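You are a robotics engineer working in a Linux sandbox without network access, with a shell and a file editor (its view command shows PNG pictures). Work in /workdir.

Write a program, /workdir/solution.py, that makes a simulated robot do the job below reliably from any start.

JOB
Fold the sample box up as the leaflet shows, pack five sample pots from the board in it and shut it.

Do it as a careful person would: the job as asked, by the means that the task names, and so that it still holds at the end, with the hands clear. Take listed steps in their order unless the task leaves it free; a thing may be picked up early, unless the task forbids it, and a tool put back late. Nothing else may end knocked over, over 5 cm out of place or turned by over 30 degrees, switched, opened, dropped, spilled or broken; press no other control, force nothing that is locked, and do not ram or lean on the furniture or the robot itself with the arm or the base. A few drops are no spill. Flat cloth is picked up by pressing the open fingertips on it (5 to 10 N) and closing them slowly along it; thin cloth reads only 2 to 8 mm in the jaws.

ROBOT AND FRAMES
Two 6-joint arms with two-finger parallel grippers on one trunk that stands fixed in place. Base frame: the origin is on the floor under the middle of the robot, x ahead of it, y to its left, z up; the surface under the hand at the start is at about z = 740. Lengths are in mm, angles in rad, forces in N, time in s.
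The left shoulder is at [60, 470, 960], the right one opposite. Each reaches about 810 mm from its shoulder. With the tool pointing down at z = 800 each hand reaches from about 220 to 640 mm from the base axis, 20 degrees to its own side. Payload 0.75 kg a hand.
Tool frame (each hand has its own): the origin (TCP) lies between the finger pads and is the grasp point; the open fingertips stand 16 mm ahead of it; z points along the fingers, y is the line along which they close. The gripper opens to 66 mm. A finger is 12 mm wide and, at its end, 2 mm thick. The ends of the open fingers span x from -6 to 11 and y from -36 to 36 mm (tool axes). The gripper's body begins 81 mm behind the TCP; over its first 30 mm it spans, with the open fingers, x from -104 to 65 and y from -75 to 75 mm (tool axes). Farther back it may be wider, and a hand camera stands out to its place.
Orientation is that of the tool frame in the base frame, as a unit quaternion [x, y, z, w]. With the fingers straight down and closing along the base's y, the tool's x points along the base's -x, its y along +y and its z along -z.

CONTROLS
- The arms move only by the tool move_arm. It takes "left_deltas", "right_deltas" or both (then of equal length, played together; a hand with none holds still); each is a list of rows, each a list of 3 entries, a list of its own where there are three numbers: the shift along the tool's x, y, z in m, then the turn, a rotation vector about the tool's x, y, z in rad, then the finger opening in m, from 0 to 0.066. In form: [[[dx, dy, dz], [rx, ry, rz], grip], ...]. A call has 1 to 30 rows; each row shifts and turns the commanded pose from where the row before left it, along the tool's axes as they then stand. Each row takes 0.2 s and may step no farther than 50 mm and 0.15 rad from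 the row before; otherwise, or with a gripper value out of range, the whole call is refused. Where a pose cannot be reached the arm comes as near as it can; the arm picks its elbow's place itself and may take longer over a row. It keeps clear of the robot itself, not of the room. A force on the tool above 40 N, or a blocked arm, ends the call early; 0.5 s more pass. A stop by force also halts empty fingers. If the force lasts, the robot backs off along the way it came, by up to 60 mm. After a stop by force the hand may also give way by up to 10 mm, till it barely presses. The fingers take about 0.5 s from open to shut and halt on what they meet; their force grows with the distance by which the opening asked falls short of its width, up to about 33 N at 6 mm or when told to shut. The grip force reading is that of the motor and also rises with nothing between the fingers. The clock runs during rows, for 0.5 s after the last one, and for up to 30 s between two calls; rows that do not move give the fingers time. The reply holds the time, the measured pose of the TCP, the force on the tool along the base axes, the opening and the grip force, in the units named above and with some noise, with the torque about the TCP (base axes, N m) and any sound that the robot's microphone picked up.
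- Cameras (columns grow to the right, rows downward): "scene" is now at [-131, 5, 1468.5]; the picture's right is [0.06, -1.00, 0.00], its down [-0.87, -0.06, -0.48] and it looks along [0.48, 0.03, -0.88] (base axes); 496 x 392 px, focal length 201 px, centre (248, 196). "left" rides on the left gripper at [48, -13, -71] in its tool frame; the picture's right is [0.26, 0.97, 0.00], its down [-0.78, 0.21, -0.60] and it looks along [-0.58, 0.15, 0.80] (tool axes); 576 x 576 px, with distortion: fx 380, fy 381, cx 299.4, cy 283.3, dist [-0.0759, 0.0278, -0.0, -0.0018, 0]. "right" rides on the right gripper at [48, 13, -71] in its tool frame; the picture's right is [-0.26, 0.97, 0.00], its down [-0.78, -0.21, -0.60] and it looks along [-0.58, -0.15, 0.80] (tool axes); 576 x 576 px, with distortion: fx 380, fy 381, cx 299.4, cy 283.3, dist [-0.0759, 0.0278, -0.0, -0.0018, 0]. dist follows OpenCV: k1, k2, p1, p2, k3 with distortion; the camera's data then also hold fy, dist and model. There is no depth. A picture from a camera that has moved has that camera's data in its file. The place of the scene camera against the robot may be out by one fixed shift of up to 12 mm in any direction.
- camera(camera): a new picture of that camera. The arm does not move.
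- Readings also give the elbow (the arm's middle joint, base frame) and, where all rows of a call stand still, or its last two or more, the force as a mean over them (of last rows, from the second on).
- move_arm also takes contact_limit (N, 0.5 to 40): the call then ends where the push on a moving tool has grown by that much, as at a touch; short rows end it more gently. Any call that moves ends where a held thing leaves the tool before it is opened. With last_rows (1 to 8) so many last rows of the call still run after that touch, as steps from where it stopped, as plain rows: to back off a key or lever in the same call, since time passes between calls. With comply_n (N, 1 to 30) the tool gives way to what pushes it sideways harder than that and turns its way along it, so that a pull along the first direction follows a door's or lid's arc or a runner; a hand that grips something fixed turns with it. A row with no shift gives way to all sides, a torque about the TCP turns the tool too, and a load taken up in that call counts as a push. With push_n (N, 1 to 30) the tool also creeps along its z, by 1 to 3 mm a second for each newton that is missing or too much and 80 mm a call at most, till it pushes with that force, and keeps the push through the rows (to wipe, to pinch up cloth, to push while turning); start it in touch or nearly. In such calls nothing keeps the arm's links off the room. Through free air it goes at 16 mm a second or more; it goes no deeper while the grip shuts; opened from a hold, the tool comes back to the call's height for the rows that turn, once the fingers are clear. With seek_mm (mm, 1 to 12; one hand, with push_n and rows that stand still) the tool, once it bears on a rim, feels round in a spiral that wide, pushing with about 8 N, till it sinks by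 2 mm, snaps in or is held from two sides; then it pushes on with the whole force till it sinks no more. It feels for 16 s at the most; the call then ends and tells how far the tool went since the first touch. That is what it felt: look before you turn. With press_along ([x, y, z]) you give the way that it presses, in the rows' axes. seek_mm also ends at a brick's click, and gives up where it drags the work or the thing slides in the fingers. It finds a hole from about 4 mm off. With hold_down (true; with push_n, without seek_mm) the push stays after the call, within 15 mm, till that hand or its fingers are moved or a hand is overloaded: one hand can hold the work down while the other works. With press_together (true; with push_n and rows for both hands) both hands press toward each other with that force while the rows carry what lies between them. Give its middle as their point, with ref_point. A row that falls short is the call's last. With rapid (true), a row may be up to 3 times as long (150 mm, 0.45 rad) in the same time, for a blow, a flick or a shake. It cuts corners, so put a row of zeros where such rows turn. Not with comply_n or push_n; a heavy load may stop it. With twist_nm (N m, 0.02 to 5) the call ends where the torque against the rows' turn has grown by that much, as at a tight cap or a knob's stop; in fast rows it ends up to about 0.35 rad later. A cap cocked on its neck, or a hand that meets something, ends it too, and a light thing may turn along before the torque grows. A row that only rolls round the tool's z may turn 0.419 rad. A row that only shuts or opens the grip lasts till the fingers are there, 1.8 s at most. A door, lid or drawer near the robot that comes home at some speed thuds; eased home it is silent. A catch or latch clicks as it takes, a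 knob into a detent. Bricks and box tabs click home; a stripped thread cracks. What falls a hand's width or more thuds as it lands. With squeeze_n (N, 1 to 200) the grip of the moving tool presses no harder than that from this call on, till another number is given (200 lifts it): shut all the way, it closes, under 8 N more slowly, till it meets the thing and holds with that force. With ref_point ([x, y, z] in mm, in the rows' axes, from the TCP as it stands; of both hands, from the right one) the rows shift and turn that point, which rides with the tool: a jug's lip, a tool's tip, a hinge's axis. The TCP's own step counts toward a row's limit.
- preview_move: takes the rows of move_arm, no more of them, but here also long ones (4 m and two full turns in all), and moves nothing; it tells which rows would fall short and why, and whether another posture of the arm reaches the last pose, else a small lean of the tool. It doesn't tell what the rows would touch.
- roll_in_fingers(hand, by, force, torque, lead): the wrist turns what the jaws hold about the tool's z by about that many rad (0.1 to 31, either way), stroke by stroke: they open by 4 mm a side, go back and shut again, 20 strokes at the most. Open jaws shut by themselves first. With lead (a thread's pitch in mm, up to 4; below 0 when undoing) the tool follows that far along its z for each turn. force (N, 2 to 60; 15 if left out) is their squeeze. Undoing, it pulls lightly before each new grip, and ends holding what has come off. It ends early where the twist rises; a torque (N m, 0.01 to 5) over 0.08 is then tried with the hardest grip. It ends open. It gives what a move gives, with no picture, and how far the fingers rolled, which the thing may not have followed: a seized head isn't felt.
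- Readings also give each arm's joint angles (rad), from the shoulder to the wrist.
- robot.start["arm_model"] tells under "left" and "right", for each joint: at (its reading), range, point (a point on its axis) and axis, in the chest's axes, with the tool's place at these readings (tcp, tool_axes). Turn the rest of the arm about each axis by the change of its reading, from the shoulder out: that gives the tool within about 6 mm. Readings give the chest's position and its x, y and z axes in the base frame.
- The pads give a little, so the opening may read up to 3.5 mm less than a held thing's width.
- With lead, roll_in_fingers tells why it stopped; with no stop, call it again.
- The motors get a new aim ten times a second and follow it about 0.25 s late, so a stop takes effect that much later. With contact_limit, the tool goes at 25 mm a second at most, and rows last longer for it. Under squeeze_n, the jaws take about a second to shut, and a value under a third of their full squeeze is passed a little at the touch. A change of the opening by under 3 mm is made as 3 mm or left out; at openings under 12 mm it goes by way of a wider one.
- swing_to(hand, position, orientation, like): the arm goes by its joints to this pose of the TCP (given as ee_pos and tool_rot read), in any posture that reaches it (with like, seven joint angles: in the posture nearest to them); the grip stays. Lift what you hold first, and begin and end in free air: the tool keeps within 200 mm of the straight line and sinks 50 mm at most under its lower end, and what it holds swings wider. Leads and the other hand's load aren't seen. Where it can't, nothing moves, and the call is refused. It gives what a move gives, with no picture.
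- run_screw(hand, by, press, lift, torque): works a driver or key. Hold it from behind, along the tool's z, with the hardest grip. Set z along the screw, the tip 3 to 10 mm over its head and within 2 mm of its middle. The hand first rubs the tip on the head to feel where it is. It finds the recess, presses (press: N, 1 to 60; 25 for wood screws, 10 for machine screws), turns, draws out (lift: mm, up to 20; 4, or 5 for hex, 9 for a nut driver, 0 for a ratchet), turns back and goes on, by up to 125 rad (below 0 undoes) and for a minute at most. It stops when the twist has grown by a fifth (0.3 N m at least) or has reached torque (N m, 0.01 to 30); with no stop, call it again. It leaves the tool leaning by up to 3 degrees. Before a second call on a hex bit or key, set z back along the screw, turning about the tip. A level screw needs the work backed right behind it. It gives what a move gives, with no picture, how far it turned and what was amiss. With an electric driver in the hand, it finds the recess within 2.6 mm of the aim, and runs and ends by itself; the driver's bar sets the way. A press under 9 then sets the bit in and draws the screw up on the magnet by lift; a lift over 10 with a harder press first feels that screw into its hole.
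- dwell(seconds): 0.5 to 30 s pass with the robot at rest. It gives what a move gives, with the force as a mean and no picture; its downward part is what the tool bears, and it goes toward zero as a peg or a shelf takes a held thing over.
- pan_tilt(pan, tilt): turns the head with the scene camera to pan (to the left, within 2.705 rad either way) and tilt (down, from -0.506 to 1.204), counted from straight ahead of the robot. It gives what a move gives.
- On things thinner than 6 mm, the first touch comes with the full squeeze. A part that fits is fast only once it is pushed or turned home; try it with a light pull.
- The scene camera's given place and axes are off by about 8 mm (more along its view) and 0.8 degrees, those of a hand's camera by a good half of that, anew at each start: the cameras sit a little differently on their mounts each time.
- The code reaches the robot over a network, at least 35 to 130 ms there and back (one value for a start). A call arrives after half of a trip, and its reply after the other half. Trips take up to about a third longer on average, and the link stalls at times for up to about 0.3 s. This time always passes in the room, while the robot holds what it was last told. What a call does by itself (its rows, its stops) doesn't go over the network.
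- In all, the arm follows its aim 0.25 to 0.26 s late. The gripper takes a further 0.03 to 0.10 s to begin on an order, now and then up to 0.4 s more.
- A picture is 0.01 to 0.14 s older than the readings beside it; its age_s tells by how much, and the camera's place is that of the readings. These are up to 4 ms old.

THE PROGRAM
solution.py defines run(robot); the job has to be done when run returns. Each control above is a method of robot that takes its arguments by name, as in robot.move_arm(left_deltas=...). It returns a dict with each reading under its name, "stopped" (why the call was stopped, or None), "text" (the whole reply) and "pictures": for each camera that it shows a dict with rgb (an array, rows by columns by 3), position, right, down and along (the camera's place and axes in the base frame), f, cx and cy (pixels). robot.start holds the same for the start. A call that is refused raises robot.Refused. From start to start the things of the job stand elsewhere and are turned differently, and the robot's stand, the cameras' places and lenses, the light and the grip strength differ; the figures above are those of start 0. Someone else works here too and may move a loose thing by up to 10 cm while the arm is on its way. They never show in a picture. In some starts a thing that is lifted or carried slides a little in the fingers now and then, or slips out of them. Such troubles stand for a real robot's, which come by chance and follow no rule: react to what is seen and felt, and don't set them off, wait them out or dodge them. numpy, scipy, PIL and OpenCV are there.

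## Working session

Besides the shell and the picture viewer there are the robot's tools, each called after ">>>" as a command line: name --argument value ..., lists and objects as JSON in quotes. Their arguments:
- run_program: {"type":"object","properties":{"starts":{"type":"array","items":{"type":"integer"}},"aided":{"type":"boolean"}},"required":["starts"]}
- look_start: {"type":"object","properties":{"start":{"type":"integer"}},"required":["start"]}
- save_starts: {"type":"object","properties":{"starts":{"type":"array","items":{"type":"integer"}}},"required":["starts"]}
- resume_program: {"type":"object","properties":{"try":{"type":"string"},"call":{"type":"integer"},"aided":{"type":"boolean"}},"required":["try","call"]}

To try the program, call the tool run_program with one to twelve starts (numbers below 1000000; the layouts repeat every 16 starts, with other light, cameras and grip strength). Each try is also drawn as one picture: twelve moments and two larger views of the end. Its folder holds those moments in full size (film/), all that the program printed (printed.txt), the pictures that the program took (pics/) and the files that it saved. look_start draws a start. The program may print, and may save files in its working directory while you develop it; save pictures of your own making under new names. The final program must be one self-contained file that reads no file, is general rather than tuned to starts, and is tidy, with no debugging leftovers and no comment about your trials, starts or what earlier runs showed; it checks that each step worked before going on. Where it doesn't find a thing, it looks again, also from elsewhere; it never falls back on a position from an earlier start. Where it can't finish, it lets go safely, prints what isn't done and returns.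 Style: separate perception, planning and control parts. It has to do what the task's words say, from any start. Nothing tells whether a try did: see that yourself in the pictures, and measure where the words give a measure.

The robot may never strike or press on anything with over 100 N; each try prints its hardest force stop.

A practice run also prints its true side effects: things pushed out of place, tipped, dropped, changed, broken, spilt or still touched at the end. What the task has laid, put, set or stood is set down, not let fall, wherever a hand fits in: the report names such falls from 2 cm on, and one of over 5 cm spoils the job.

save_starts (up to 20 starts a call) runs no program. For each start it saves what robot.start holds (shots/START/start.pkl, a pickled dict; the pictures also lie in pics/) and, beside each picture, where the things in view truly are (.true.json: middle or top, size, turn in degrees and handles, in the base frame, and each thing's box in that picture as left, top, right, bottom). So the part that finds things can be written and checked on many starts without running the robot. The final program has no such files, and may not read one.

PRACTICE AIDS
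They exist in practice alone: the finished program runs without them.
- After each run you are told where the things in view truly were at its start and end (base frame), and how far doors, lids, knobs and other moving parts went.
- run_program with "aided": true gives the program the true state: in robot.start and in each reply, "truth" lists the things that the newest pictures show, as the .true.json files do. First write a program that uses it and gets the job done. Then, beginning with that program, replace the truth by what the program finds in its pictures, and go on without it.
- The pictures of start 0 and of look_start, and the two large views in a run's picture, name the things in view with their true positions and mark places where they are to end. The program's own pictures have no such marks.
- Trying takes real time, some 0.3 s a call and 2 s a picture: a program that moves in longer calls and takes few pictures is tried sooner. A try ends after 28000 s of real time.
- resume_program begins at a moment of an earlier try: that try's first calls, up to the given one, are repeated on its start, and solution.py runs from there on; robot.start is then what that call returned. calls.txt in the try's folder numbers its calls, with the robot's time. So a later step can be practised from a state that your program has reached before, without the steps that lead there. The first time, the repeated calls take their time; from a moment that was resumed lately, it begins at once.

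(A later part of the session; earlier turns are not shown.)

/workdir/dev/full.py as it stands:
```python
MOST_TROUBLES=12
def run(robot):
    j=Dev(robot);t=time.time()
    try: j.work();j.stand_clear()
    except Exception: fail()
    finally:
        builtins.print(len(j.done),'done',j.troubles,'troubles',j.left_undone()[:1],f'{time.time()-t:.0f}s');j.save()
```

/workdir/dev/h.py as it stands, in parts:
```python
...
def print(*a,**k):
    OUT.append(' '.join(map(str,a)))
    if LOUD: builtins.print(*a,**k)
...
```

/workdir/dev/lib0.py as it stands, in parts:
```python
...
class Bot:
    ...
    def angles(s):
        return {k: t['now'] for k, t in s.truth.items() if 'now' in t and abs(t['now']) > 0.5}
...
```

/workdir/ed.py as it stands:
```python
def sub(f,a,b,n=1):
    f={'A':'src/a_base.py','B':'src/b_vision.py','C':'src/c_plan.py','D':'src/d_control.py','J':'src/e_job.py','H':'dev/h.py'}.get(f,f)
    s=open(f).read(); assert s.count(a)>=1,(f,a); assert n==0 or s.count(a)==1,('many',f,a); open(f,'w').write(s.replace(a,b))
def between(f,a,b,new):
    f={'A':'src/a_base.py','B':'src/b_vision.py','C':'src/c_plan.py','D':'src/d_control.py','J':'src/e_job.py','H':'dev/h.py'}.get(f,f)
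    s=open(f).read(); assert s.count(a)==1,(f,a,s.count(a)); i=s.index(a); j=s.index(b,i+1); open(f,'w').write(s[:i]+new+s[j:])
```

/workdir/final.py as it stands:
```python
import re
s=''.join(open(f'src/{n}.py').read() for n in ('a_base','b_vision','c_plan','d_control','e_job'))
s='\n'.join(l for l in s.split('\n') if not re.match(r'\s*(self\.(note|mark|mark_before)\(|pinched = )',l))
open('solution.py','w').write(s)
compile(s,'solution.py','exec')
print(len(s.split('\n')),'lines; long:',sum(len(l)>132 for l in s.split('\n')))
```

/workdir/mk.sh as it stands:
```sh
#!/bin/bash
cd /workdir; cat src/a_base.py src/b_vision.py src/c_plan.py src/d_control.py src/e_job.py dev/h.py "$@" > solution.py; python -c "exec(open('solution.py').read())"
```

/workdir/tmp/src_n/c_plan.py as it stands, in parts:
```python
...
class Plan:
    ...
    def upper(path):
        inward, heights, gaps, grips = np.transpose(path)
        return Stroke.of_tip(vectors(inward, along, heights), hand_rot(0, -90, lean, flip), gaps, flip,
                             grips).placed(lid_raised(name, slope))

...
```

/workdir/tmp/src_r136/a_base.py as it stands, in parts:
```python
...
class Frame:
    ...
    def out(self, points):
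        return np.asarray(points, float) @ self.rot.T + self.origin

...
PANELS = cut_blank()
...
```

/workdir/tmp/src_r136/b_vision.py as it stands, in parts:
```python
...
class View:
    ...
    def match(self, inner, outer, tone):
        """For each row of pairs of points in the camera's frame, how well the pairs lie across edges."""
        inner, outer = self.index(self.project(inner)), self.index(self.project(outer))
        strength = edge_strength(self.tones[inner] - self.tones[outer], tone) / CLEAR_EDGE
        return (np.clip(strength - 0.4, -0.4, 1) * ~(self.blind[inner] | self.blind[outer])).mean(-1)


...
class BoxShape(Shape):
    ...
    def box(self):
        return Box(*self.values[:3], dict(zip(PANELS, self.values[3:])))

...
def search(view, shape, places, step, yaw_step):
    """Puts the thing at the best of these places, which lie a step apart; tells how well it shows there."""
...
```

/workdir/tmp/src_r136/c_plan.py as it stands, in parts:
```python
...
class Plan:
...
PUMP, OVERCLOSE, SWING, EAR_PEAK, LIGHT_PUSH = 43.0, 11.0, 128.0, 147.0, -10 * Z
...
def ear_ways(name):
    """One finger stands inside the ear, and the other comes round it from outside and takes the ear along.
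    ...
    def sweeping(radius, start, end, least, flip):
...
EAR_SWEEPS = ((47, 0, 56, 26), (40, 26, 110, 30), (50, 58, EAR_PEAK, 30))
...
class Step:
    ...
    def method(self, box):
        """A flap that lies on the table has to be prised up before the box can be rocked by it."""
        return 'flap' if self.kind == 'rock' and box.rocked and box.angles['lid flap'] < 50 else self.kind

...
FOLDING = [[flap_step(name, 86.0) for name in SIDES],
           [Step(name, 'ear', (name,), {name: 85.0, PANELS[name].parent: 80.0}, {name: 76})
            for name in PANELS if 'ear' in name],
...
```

```bash
cd /workdir; cat > tmp/ear.py <<'E'
import re,glob,sys
rows=[]
for f in sorted(sum((glob.glob(f'runs/{r}_start*/out.txt') for r in sys.argv[1:]),[])):
    S={};cur=None
    for l in open(f):
        if '   fit' in l: continue
        tail=l.split('|')[-1] if '|' in l else l
        for k,v in re.findall(r'([A-Z]+):(-?\d+)',tail): S[k]=int(v)
        m=re.match(r'  plan (\w+) (\w+) ear (\w+) (-?\d+)',l)
        if m: cur=dict(f=f[5:-8].replace('_start',' '),e=(m[1][0]+m[2][0]+'E').upper(),s=m[1][0].upper()+'S',h=m[3][0],m=m[4],o=[],pl='')
        if cur and l.startswith('== before'): cur['pl']=re.search(r'-?\d+,-?\d+,-?\d+',l)[0];cur['from']=S.get(cur['e'],0)
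        if cur and l.startswith('   the ear has'): cur['o'].append(f"{S.get(cur['e'])}/{S.get(cur['s'])} g{l.split()[4]}");cur['pk']=S.get(cur['e'])
        if cur and l.startswith('   excess'): cur['o'][-1]+=f" F{float(l.split()[1]):.0f}"
        if cur and l.startswith('   seen'): cur['seen']=float(l.split()[1]);cur['end']=S.get(cur['e']);cur['side']=S.get(cur['s']);rows.append(cur);cur=None
import numpy as np
B=[r for r in rows if 'B' in r['e']]
print('back ears',len(B),np.percentile([r['end'] for r in B],[0,5,25,50,75,100]),'peak',np.percentile([r['pk'] for r in B],[0,5,25,50,75,100]),'seen-true',np.percentile([r['seen']-r['end'] for r in B],[0,5,25,50,75,95,100]).round(1))
B=[r for r in rows if 'F' in r['e']]
print('front ears',len(B),np.percentile([r['end'] for r in B],[0,5,25,50,75,100]),'seen-true',np.percentile([r['seen']-r['end'] for r in B],[0,5,25,50,75,95,100]).round(1))
for r in sorted(rows,key=lambda r:r['end'])[:22]: print(r['f'],r['e'],r['h'],r['m'],r['pl'].ljust(13),r['from'],' | '.join(r['o']),'->',r['end'],'seen',r['seen'],'side',r['side'])
print()
for r in sorted(rows,key=lambda r:r['end'])[-5:]: print(r['f'],r['e'],r['h'],r['m'],r['pl'].ljust(13),r['from'],' | '.join(r['o']),'->',r['end'],'seen',r['seen'],'side',r['side'])
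E
python tmp/ear.py 131 135 136; sed -n 278,312p src/c_plan.py
```

```text
back ears 72 [77. 81. 84. 85. 87. 92.] peak [131.   137.55 142.   144.   147.   155.  ] seen-true [-1.6 -0.7  0.5  1.1  1.7  2.2  2.8]
front ears 74 [75.   78.65 81.   83.   85.   90.  ] seen-true [-1.8  0.3  1.1  2.   2.7  5.7 13.7]
131 158 RFE l 20 375,127,-65   0 53/90 g2.1 F8 | 90/86 g4.2 F10 | 128/83 g3.1 F17 -> 75 seen 78.1 side 83
131 147 RFE l 20 456,234,-151  23 51/87 g2.2 F30 | 96/87 g2.6 F26 | 128/87 g3.3 F27 -> 76 seen 77.4 side 84
131 145 LFE l 20 332,183,144   -4 57/92 g2.9 F8 | 103/87 g3.0 F10 | 132/84 g4.5 F19 -> 77 seen 90.7 side 82
136 185 LBE l 20 360,198,124   -6 54/88 g2.0 F10 | 102/88 g2.3 F10 | 131/83 g2.8 F15 -> 77 seen 79.3 side 83
136 185 RFE l 20 441,274,-126  68 102/77 g1.9 F27 | 133/77 g2.6 F31 -> 78 seen 85.5 side 77
131 147 RFE l 20 465,204,-156  76 104/84 g2.2 F28 | 134/84 g3.7 F26 -> 79 seen 81.6 side 84
131 147 LBE l 20 337,209,123   -10 52/91 g2.2 F8 | 102/90 g2.2 F10 | 134/85 g2.6 F15 -> 79 seen 81.8 side 81
131 149 RFE l 20 417,157,-149  -4 52/89 g2.2 F28 | 95/89 g2.8 F28 | 134/76 g3.7 F30 -> 79 seen 82.6 side 76
135 149 RFE l 20 411,159,-148  -5 52/90 g1.9 F26 | 100/90 g2.2 F27 | 134/76 g3.7 F31 -> 79 seen 83.1 side 76
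136 148 LFE l 20 345,182,141   -3 59/89 g2.1 F9 | 104/86 g2.1 F10 | 134/84 g3.0 F17 -> 79 seen 85.0 side 84
136 189 RFE l 20 423,181,-75   -3 51/88 g2.1 F9 | 99/86 g2.1 F15 | 135/84 g2.1 F26 -> 79 seen 92.2 side 77
136 191 LBE l 20 372,175,131   -7 53/90 g2.0 F10 | 102/89 g2.2 F13 | 134/83 g2.4 F17 -> 79 seen 79.5 side 76
131 152 RFE l 20 430,209,-119  -4 50/90 g2.3 F15 | 102/90 g2.0 F27 | 137/76 g3.5 F31 -> 80 seen 82.5 side 76
135 148 LFE l 20 344,196,137   0 60/88 g2.1 F9 | 107/87 g2.1 F9 | 135/83 g2.4 F12 -> 80 seen 85.0 side 83
135 150 RFE l 20 399,325,-67   -2 54/89 g2.1 F7 | 99/87 g2.1 F14 | 136/81 g2.1 F28 -> 80 seen 83.3 side 77
135 150 LFE l 12 402,311,-76   -6 54/89 g2.1 F36 | 105/89 g2.3 F34 | 135/85 g3.4 F27 -> 80 seen 81.4 side 83
136 191 RFE l 20 418,361,47    -2 55/90 g2.0 F11 | 104/88 g2.0 F8 | 136/84 g2.2 F8 -> 80 seen 82.6 side 82
131 144 LFE l 20 368,182,130   0 60/92 g2.3 F8 | 107/86 g1.9 F8 | 138/82 g2.3 F16 -> 81 seen 84.7 side 82
131 147 LFE l 20 466,190,-155  -9 56/92 g2.2 F9 | 102/88 g2.2 F17 | 138/84 g2.2 F27 -> 81 seen 83.7 side 81
131 150 RFE l 20 398,325,-68   0 50/89 g2.1 F4 | 100/89 g2.1 F16 | 138/75 g4.2 F30 -> 81 seen 83.1 side 75
131 151 RFE l 20 400,275,-96   0 52/89 g2.3 F9 | 106/89 g1.9 F28 | 137/81 g2.3 F27 -> 81 seen 82.1 side 81
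135 156 LBE l 10 483,277,-131  -5 54/89 g1.9 F11 | 106/89 g1.9 F11 | 137/82 g2.3 F8 -> 81 seen 81.3 side 76

135 149 RBE l 20 402,163,-142  -5 58/91 g2.2 F8 | 114/89 g2.2 F10 | 152/84 g2.2 F8 -> 90 seen 90.6 side 76
135 154 RBE l 19 421,166,-132  1 59/89 g2.3 F11 | 120/89 g3.5 F10 | 152/82 g2.3 F9 -> 90 seen 91.6 side 82
136 148 RFE l 20 407,180,62    -1 52/88 g2.1 F9 | 111/88 g2.1 F8 | 152/82 g2.4 F7 -> 90 seen 90.7 side 80
136 185 RBE l 20 456,245,-137  -3 58/88 g2.2 F11 | 118/91 g2.4 F8 | 154/84 g2.2 F8 -> 91 seen 91.7 side 77
131 149 RBE l 20 404,165,-142  -5 57/91 g1.9 F9 | 114/88 g2.2 F8 | 155/82 g2.5 F9 -> 92 seen 90.4 side 75
    def beside_ear(radius, angle, clear):
        radius, angle, clear = (np.reshape(value, (-1, 1)) for value in (radius, angle, clear))
        return (corner + radius * (cosd(angle) * onward - sind(angle) * outward)
                + clear * (sind(angle) * onward + cosd(angle) * outward))

    def sweeping(radius, start, end, least, flip):
        angles = np.r_[[start] * 3, ramp(start, end, 7)]
        anchor = beside_ear(radius, end, -CARD / 2)[0]
        outer = beside_ear(np.maximum(radius * cosd(end - angles), least), angles,
                           np.r_[28, 20, 13, np.linspace(7, 0, len(angles) - 3)])
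        x, y, _ = (anchor - outer).T
        gaps = np.minimum(np.hypot(x, y), FULL_GAP)
        rots = hand_rot(np.degrees(np.arctan2(y, x)), np.interp(gaps, [5, 40], [0, 4]), 0, flip)
        return Stroke.of_tip(anchor, rots, gaps, flip)

    ways = []
    for flip in (1, -1):
        sweeps = [sweeping(*sweep, flip) for sweep in EAR_SWEEPS]
        strokes = {'descend': sweeps[0][[0] * 3].shifted(vectors(0, 0, [75, 45, 15]))}
        for number, (sweep, onward_sweep) in enumerate(zip(sweeps, sweeps[1:] + [None])):
            back = sweep[[-1, -1, -2, -3, -4, -5, -6, -8, -10, 1, 0, 0]].pushing(LIGHT_PUSH)
            if onward_sweep:
                ends = sweep[0] + onward_sweep[0]
                rots = Slerp([0, 4], Rotation.from_matrix(ends.rot))(range(5)).as_matrix()
                above = Stroke.of_tip(np.linspace(*ends.tip, 5) + 10 * Z, rots, FULL_GAP, flip)
            else:
                above = back.onward(70 * Z, 18).pushing(0)
            strokes.update({f'anchor {number}': sweep[0], f'return {number}': back + above,
                            f'sweep {number}': (sweep + sweep[[-1] * 2].shut()).pushing(push)})
        ways.append(Way(strokes, (name, ear.parent), tuple({name: angle} for angle in (0, 60, EAR_PEAK))))
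    return tuple(ways)


EAR_SWEEPS = ((47, 0, 56, 26), (40, 26, 110, 30), (50, 58, EAR_PEAK, 30))
FRONT = ('front wall', 'wall top', 'inner wall', 'left front ear', 'right front ear')
```

```bash
cd /workdir; grep -n "EAR_PEAK\|EAR_SWEEPS\|ear_ways" src/*.py | cut -c1-160; sed -n 268,277p src/c_plan.py; for s in 148 171 178 184 189 192; do echo "--- $s"; grep -h -B4 "TROUBLE" runs/136_start$s/out.txt | grep -v "   fit" | cut -c1-150; done
```

```text
src/c_plan.py:236:PUMP, OVERCLOSE, SWING, EAR_PEAK, LIGHT_PUSH = 43.0, 11.0, 128.0, 147.0, -10 * Z
src/c_plan.py:270:def ear_ways(name):
src/c_plan.py:295:        sweeps = [sweeping(*sweep, flip) for sweep in EAR_SWEEPS]
src/c_plan.py:307:        ways.append(Way(strokes, (name, ear.parent), tuple({name: angle} for angle in (0, 60, EAR_PEAK))))
src/c_plan.py:311:EAR_SWEEPS = ((47, 0, 56, 26), (40, 26, 110, 30), (50, 58, EAR_PEAK, 30))
src/c_plan.py:887:        for_panel, method = {'flap': flap_ways, 'ear': ear_ways, 'wall': wall_ways}, self.method(box)
src/e_job.py:292:        first = int(np.searchsorted([end - 25 for _, _, end, _ in EAR_SWEEPS[:-1]], angle))
src/e_job.py:293:        for sweep in range(first, len(EAR_SWEEPS)):
src/e_job.py:298:            rig.wait(SETTING_TIME / (len(EAR_SWEEPS) - sweep))

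@functools.cache
def ear_ways(name):
    """One finger stands inside the ear, and the other comes round it from outside and takes the ear along.

    The first sweep keeps the finger flat on the ear, so that it cannot push the side wall over and jam the ear."""
    ear, side = PANELS[name], PANELS[PANELS[name].parent]
    outward, onward = -side.frame.rot[:, 0], -ear.frame.rot[:, 0]
    corner, push = vectors(side.crease[0], ear.crease[1], CARD), -16 * Z

--- 148
   the ear has no 3.0 | 438,155,60 LS:78 LBE:138
   excess 24.8 | 438,155,60 
   seen 80.8 | 443,153,61 LS:76 LBE:81
   TROUBLE the left back ear may not have stayed | 443,153,61 
--
== pot''''''' call 624 t 1492 325,140,-4 
  carry right [ 309. -326.  749.] [270.   0. 740.] 12 lean 0.0
   pot [-3.  -0.2  0. ] | 325,140,-4 
   again | 325,140,-4 
   TROUBLE a pot has moved | 325,140,-4 
--- 171
   the ear has no 2.6 | 477,91,-122 RS:80 RFE:142
   excess 25.9 | 477,91,-122 
   seen 85.0 | 481,86,-120 RFE:84
   TROUBLE the right front ear may not have stayed | 481,86,-120 
--
      314 move_arm l [422.1 182.1 763. ] F[-9.  7.  7.] g9.2 8
      315 move_arm l [418.7 182.5 761.9] F[ 6. -6. -0.] g8.3 8
      316 move_arm l [420.4 181.  759.4] F[ 4. -4.  0.] g34.5 8
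   STOP 316 move_arm stopped in row 3 (right hand): the force on the tool passed its limit at 40 N (the reading
   TROUBLE the left hand was stopped: stopped in row 3 (right hand): the force on the tool passed its limit at 40 N (the readings are from after the s
--- 178
== before pots call 506 t 1379 322,139,1 
  carry right [ 371. -205.  749.] [315. 140. 743.] 9 lean 34.0
   pot [-0.4  2.1  0. ] | 322,139,1 
   again | 322,139,1 
   TROUBLE a pot has moved | 322,139,1 
--- 184
== pot''' call 552 t 1342 323,164,-18 
  carry right [ 490. -148.  749.] [270.   0. 740.] 14 lean 0.0
   pot [-3.2  2.2  0. ] | 323,164,-18 
   again | 323,164,-18 
   TROUBLE a pot has moved | 323,164,-18 
--- 189
   the ear has no 2.1 | 443,174,-86 RS:84 RFE:135
   excess 25.8 | 443,174,-86 
   seen 92.2 | 440,176,-87 RS:77 RFE:79
   TROUBLE the right front ear may not have stayed | 440,176,-87 
--- 192
== before pots call 461 t 1204 411,94,-1 
  carry right [ 386. -153.  749.] [270. -25. 740.] 16 lean 0.0
   pot [-2.9  2.1  0. ] | 411,94,-1 
   again | 411,94,-1 
   TROUBLE a pot has moved | 411,94,-1 
```

```bash
cd /workdir; cat > tmp/e.py <<'E'
import sys; sys.path.insert(0,'tmp')
from ed import *
sub('C','PUMP, OVERCLOSE, SWING, EAR_PEAK, LIGHT_PUSH = 43.0, 11.0, 128.0, 147.0, -10 * Z','PUMP, OVERCLOSE, SWING, LIGHT_PUSH = 43.0, 11.0, 128.0, -10 * Z')
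sub('C','''def ear_ways(name):
    """One finger stands inside the ear, and the other comes round it from outside and takes the ear along.

    The first sweep keeps the finger flat on the ear, so that it cannot push the side wall over and jam the ear."""
''','''def ear_ways(name, again):
    """One finger stands inside the ear, and the other comes round it from outside and takes the ear along.

    The first sweep keeps the finger flat on the ear, so that it cannot push the side wall over and jam the ear.
    A back ear has to be well in, or it would wedge the back wall. One that has sprung back too far is taken farther."""
    peak = EAR_SWEEPS[-1][-1] + 4 * ('back' in name) + 8 * again
''')
sub('C','''    def sweeping(radius, start, end, least, flip):''','''    def sweeping(radius, least, start, end, flip):''')
sub('C','''        sweeps = [sweeping(*sweep, flip) for sweep in EAR_SWEEPS]''','''        sweeps = [sweeping(*sweep, flip) for sweep in [*EAR_SWEEPS[:-1], (*EAR_SWEEPS[-1][:-1], peak)]]''')
sub('C','(0, 60, EAR_PEAK)','(0, 60, peak)')
sub('C','EAR_SWEEPS = ((47, 0, 56, 26), (40, 26, 110, 30), (50, 58, EAR_PEAK, 30))','EAR_SWEEPS = ((47, 26, 0, 56), (40, 30, 26, 110), (50, 30, 58, 147))')
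sub('J','[end - 25 for _, _, end, _ in EAR_SWEEPS[:-1]]','[end - 25 for *_, end in EAR_SWEEPS[:-1]]')
sub('C','''        for_panel, method = {'flap': flap_ways, 'ear': ear_ways, 'wall': wall_ways}, self.method(box)
        if method in for_panel:
            return for_panel[method](self.panels[0])
''','''        for_panel, method = {'flap': flap_ways, 'wall': wall_ways}, self.method(box)
        if method in for_panel:
            return for_panel[method](self.panels[0])
        if method == 'ear':
            return ear_ways(self.panels[0], box.angles[self.panels[0]] > 70)
''')
sub('C','''{name: 85.0, PANELS[name].parent: 80.0}, {name: 76})''','''{name: 86.0, PANELS[name].parent: 80.0}, {name: 84 if 'back' in name else 76})''')
E
python -c "exec(open('tmp/e.py').read())"; python final.py; awk 'length>120{print FILENAME": "FNR": "length}' src/*.py; ./mk.sh dev/full.py; grep -n "== before.*back ear\|== before left back" runs/136_start185/out.txt runs/136_start191/out.txt; grep "==" runs/136_start185/out.txt | head -20 | cut -c1-80;  (timeout 570 python tmp/p4.py "range(0,16,2)" "[0]" > tmp/p4a.txt & timeout 570 python tmp/p4.py "range(1,16,2)" "[0]" > tmp/p4b.txt; wait); cat tmp/p4a.txt tmp/p4b.txt | sed 's/->([-0-9,]*)/>/g' | cut -c1-110
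```

```text
2887 lines; long: 0
runs/136_start185/out.txt:68:== before right back ear call 188 t 458 456,245,-137 
runs/136_start185/out.txt:96:== before left back ear call 251 t 627 360,198,124 LS:86
runs/136_start191/out.txt:57:== before right back ear call 169 t 425 411,382,39 
runs/136_start191/out.txt:85:== before left back ear call 230 t 586 372,175,131 RS:85
== survey call 36 t 99 344,172,-68 
== before right side call 51 t 132 306,249,-71 
== right side call 81 t 210 302,248,-71 
== before left side call 95 t 243 422,301,-126 RS:85
== left side call 125 t 317 422,299,-126 
== before right front ear call 125 t 317 422,299,-126 
== before right front ear' call 157 t 387 441,274,-126 
== right front ear call 188 t 458 456,245,-137 
== before right back ear call 188 t 458 456,245,-137 
== right back ear call 212 t 526 466,236,-144 
== before left front ear call 212 t 526 466,236,-144 
== left front ear call 236 t 590 470,226,-141 
== before left back ear call 251 t 627 360,198,124 LS:86
== left back ear call 287 t 712 390,204,114 
== before left side upright call 287 t 712 390,204,114 
== left side upright call 296 t 735 388,204,114 
== before right side upright call 296 t 735 388,204,114 
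== right side upright call 305 t 752 391,203,113 
== before front wall call 320 t 787 361,191,123 LS:86
== front wall call 361 t 907 360,191,123 
0 0  >l RSl17 >l LSl20 RBEl20 LFEl20 RFEl20 LBEl12 LSUl20 RSUl20 >l FWl9[2] >l BWl15 LFl17 RLWl20 >l LLWl17 BD
2 0  LSl20 >l RSl9 RBEl20 LFEl20 >l LBEl20 RFEr10 LSUl20 RSUr20 >lll FWl13[1] >l BWl16 LFl15 >l RLWl17 LLWl9 >
4 0  >l RSl20 >l LSl17 RFEl20 RBEl20 LFEl20 LBEl20 LSUl20 RSUl20 >l FWl15[0] >l BWl6 LFl17 RLWl19 >l LLWl17 >l
6 0  LSl8 >l RSl20 RFEl20 RBEl20 LFEl20 LBEl20 LSUl20 RSUl20 >l FWl8[2] >l BWl14 LFl20 RLWl17 >l LLWl20 BDl17 
8 0  >l RSl12 >l LSl14 RFEl20 LFEl20 LBEl20 RBEl15 LSUl20 RSUl20 >l FWl13[1] >l BWl11 LFl20 RLWl13 >l LLWl9 BD
10 0  >l RSr8 >l LSl14 RBEl20 LFEl20 LBEl17 >l RFEl20 LSUl20 RSUl13 FWl14[0] >l BWl19 LFl18 RLWl20 >l LLWl12 B
12 0  LSl20 >l RSl20 RFEl20 RBEl20 LFEl20 LBEl20 LSUl20 RSUl20 >l FWl14[1] >l BWl8 LFl20 LLWl17 >l RLWl15 BDl2
14 0  LSl17 >l RSl17 RFEl20 RBEl20 LFEl20 LBEl20 LSUl20 RSUl20 >l FWl-7[8] >l BWl10 LFl20 RLWl12 >l LLWl16 BDl
1 0  LSl9 >l RSl17 RFEl20 RBEl20 LFEl20 LBEl20 LSUl20 RSUl20 >l FWl4[1] >l BWl16 LFl20 >l RLWl20 LLWl16 >l BDl
3 0  LSl10 >l RSl20 RBEl20 LBEl20 RFEl19 LFEl20 LSUl20 RSUl20 >l FWl-3[3] >l BWl12 LFl17 RLWl20 >l LLWl17 BDl2
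5 0  RSl20 >l LSl20 RBEl20 LFEl20 LBEl20 RFEl15 LSUl20 RSUl20 >l FWl4[3] >l BWl15 LFl17 RLWl20 >l LLWl17 BDl17
7 0  LSl20 RSl18 RFEl20 RBEl20 LBEl20 LFEl20 LSUl20 RSUl20 >l FWl6[2] >l BWl4 LFl16 >l LLWl14 RLWl14 BDl20 >l 
9 0  >l RSl17 >l LSl20 RBEl20 LFEl20 LBEl17 RFEl16 LSUl20 RSUl20 >l FWl6[2] >l BWl8 LFl20 RLWl17 >l LLWl17 BDl
11 0  >l LSl17 >l RSl14 RBEl20 LBEl20 RFEl15 LFEl9 RSUl20 LSUl16 >l FWl-1[3] >l BWl19 LFl20 >l LLWl12 RLWl9 >l
13 0  >l RSl20 LSl9 RBEl20 >l RFEl20 LFEl20 LBEl17 LSUl20 RSUl13 >l FWl-3[8] >ll BWl12 >l LFl17 LLWl20 >l RLWl
15 0  LSl12 >l RSl20 RFEl20 RBEl20 LBEl20 LFEl11 LSUl20 RSUl20 >l FWl15[3] >l BWl15 LFl20 RLWl17 >l LLWl17 BDl
```

```bash
cd /workdir && ls && wc -l src/*.py && cat mk.sh && cat final.py
```

```text
cam.py
dev
ed.py
edgeres.py
errfit.py
errfit2.py
final.py
fing.py
fing2.py
flatfit.py
geo_truth.py
ident.py
ident2.py
ident3.py
ident4.py
kin0.py
lay.py
mk.sh
mm.py
mont.py
mosaic.py
o.sh
pics
rect.py
runs
servo.py
shape.py
shots
solution.py
src
start0
tmp
   520 src/a_base.py
   535 src/b_vision.py
  1023 src/c_plan.py
   173 src/d_control.py
   668 src/e_job.py
  2919 total
#!/bin/bash
cd /workdir; cat src/a_base.py src/b_vision.py src/c_plan.py src/d_control.py src/e_job.py dev/h.py "$@" > solution.py; python -c "exec(open('solution.py').read())"
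import re
s=''.join(open(f'src/{n}.py').read() for n in ('a_base','b_vision','c_plan','d_control','e_job'))
s='\n'.join(l for l in s.split('\n') if not re.match(r'\s*(self\.(note|mark|mark_before)\(|pinched = )',l))
open('solution.py','w').write(s)
compile(s,'solution.py','exec')
print(len(s.split('\n')),'lines; long:',sum(len(l)>132 for l in s.split('\n')))
```

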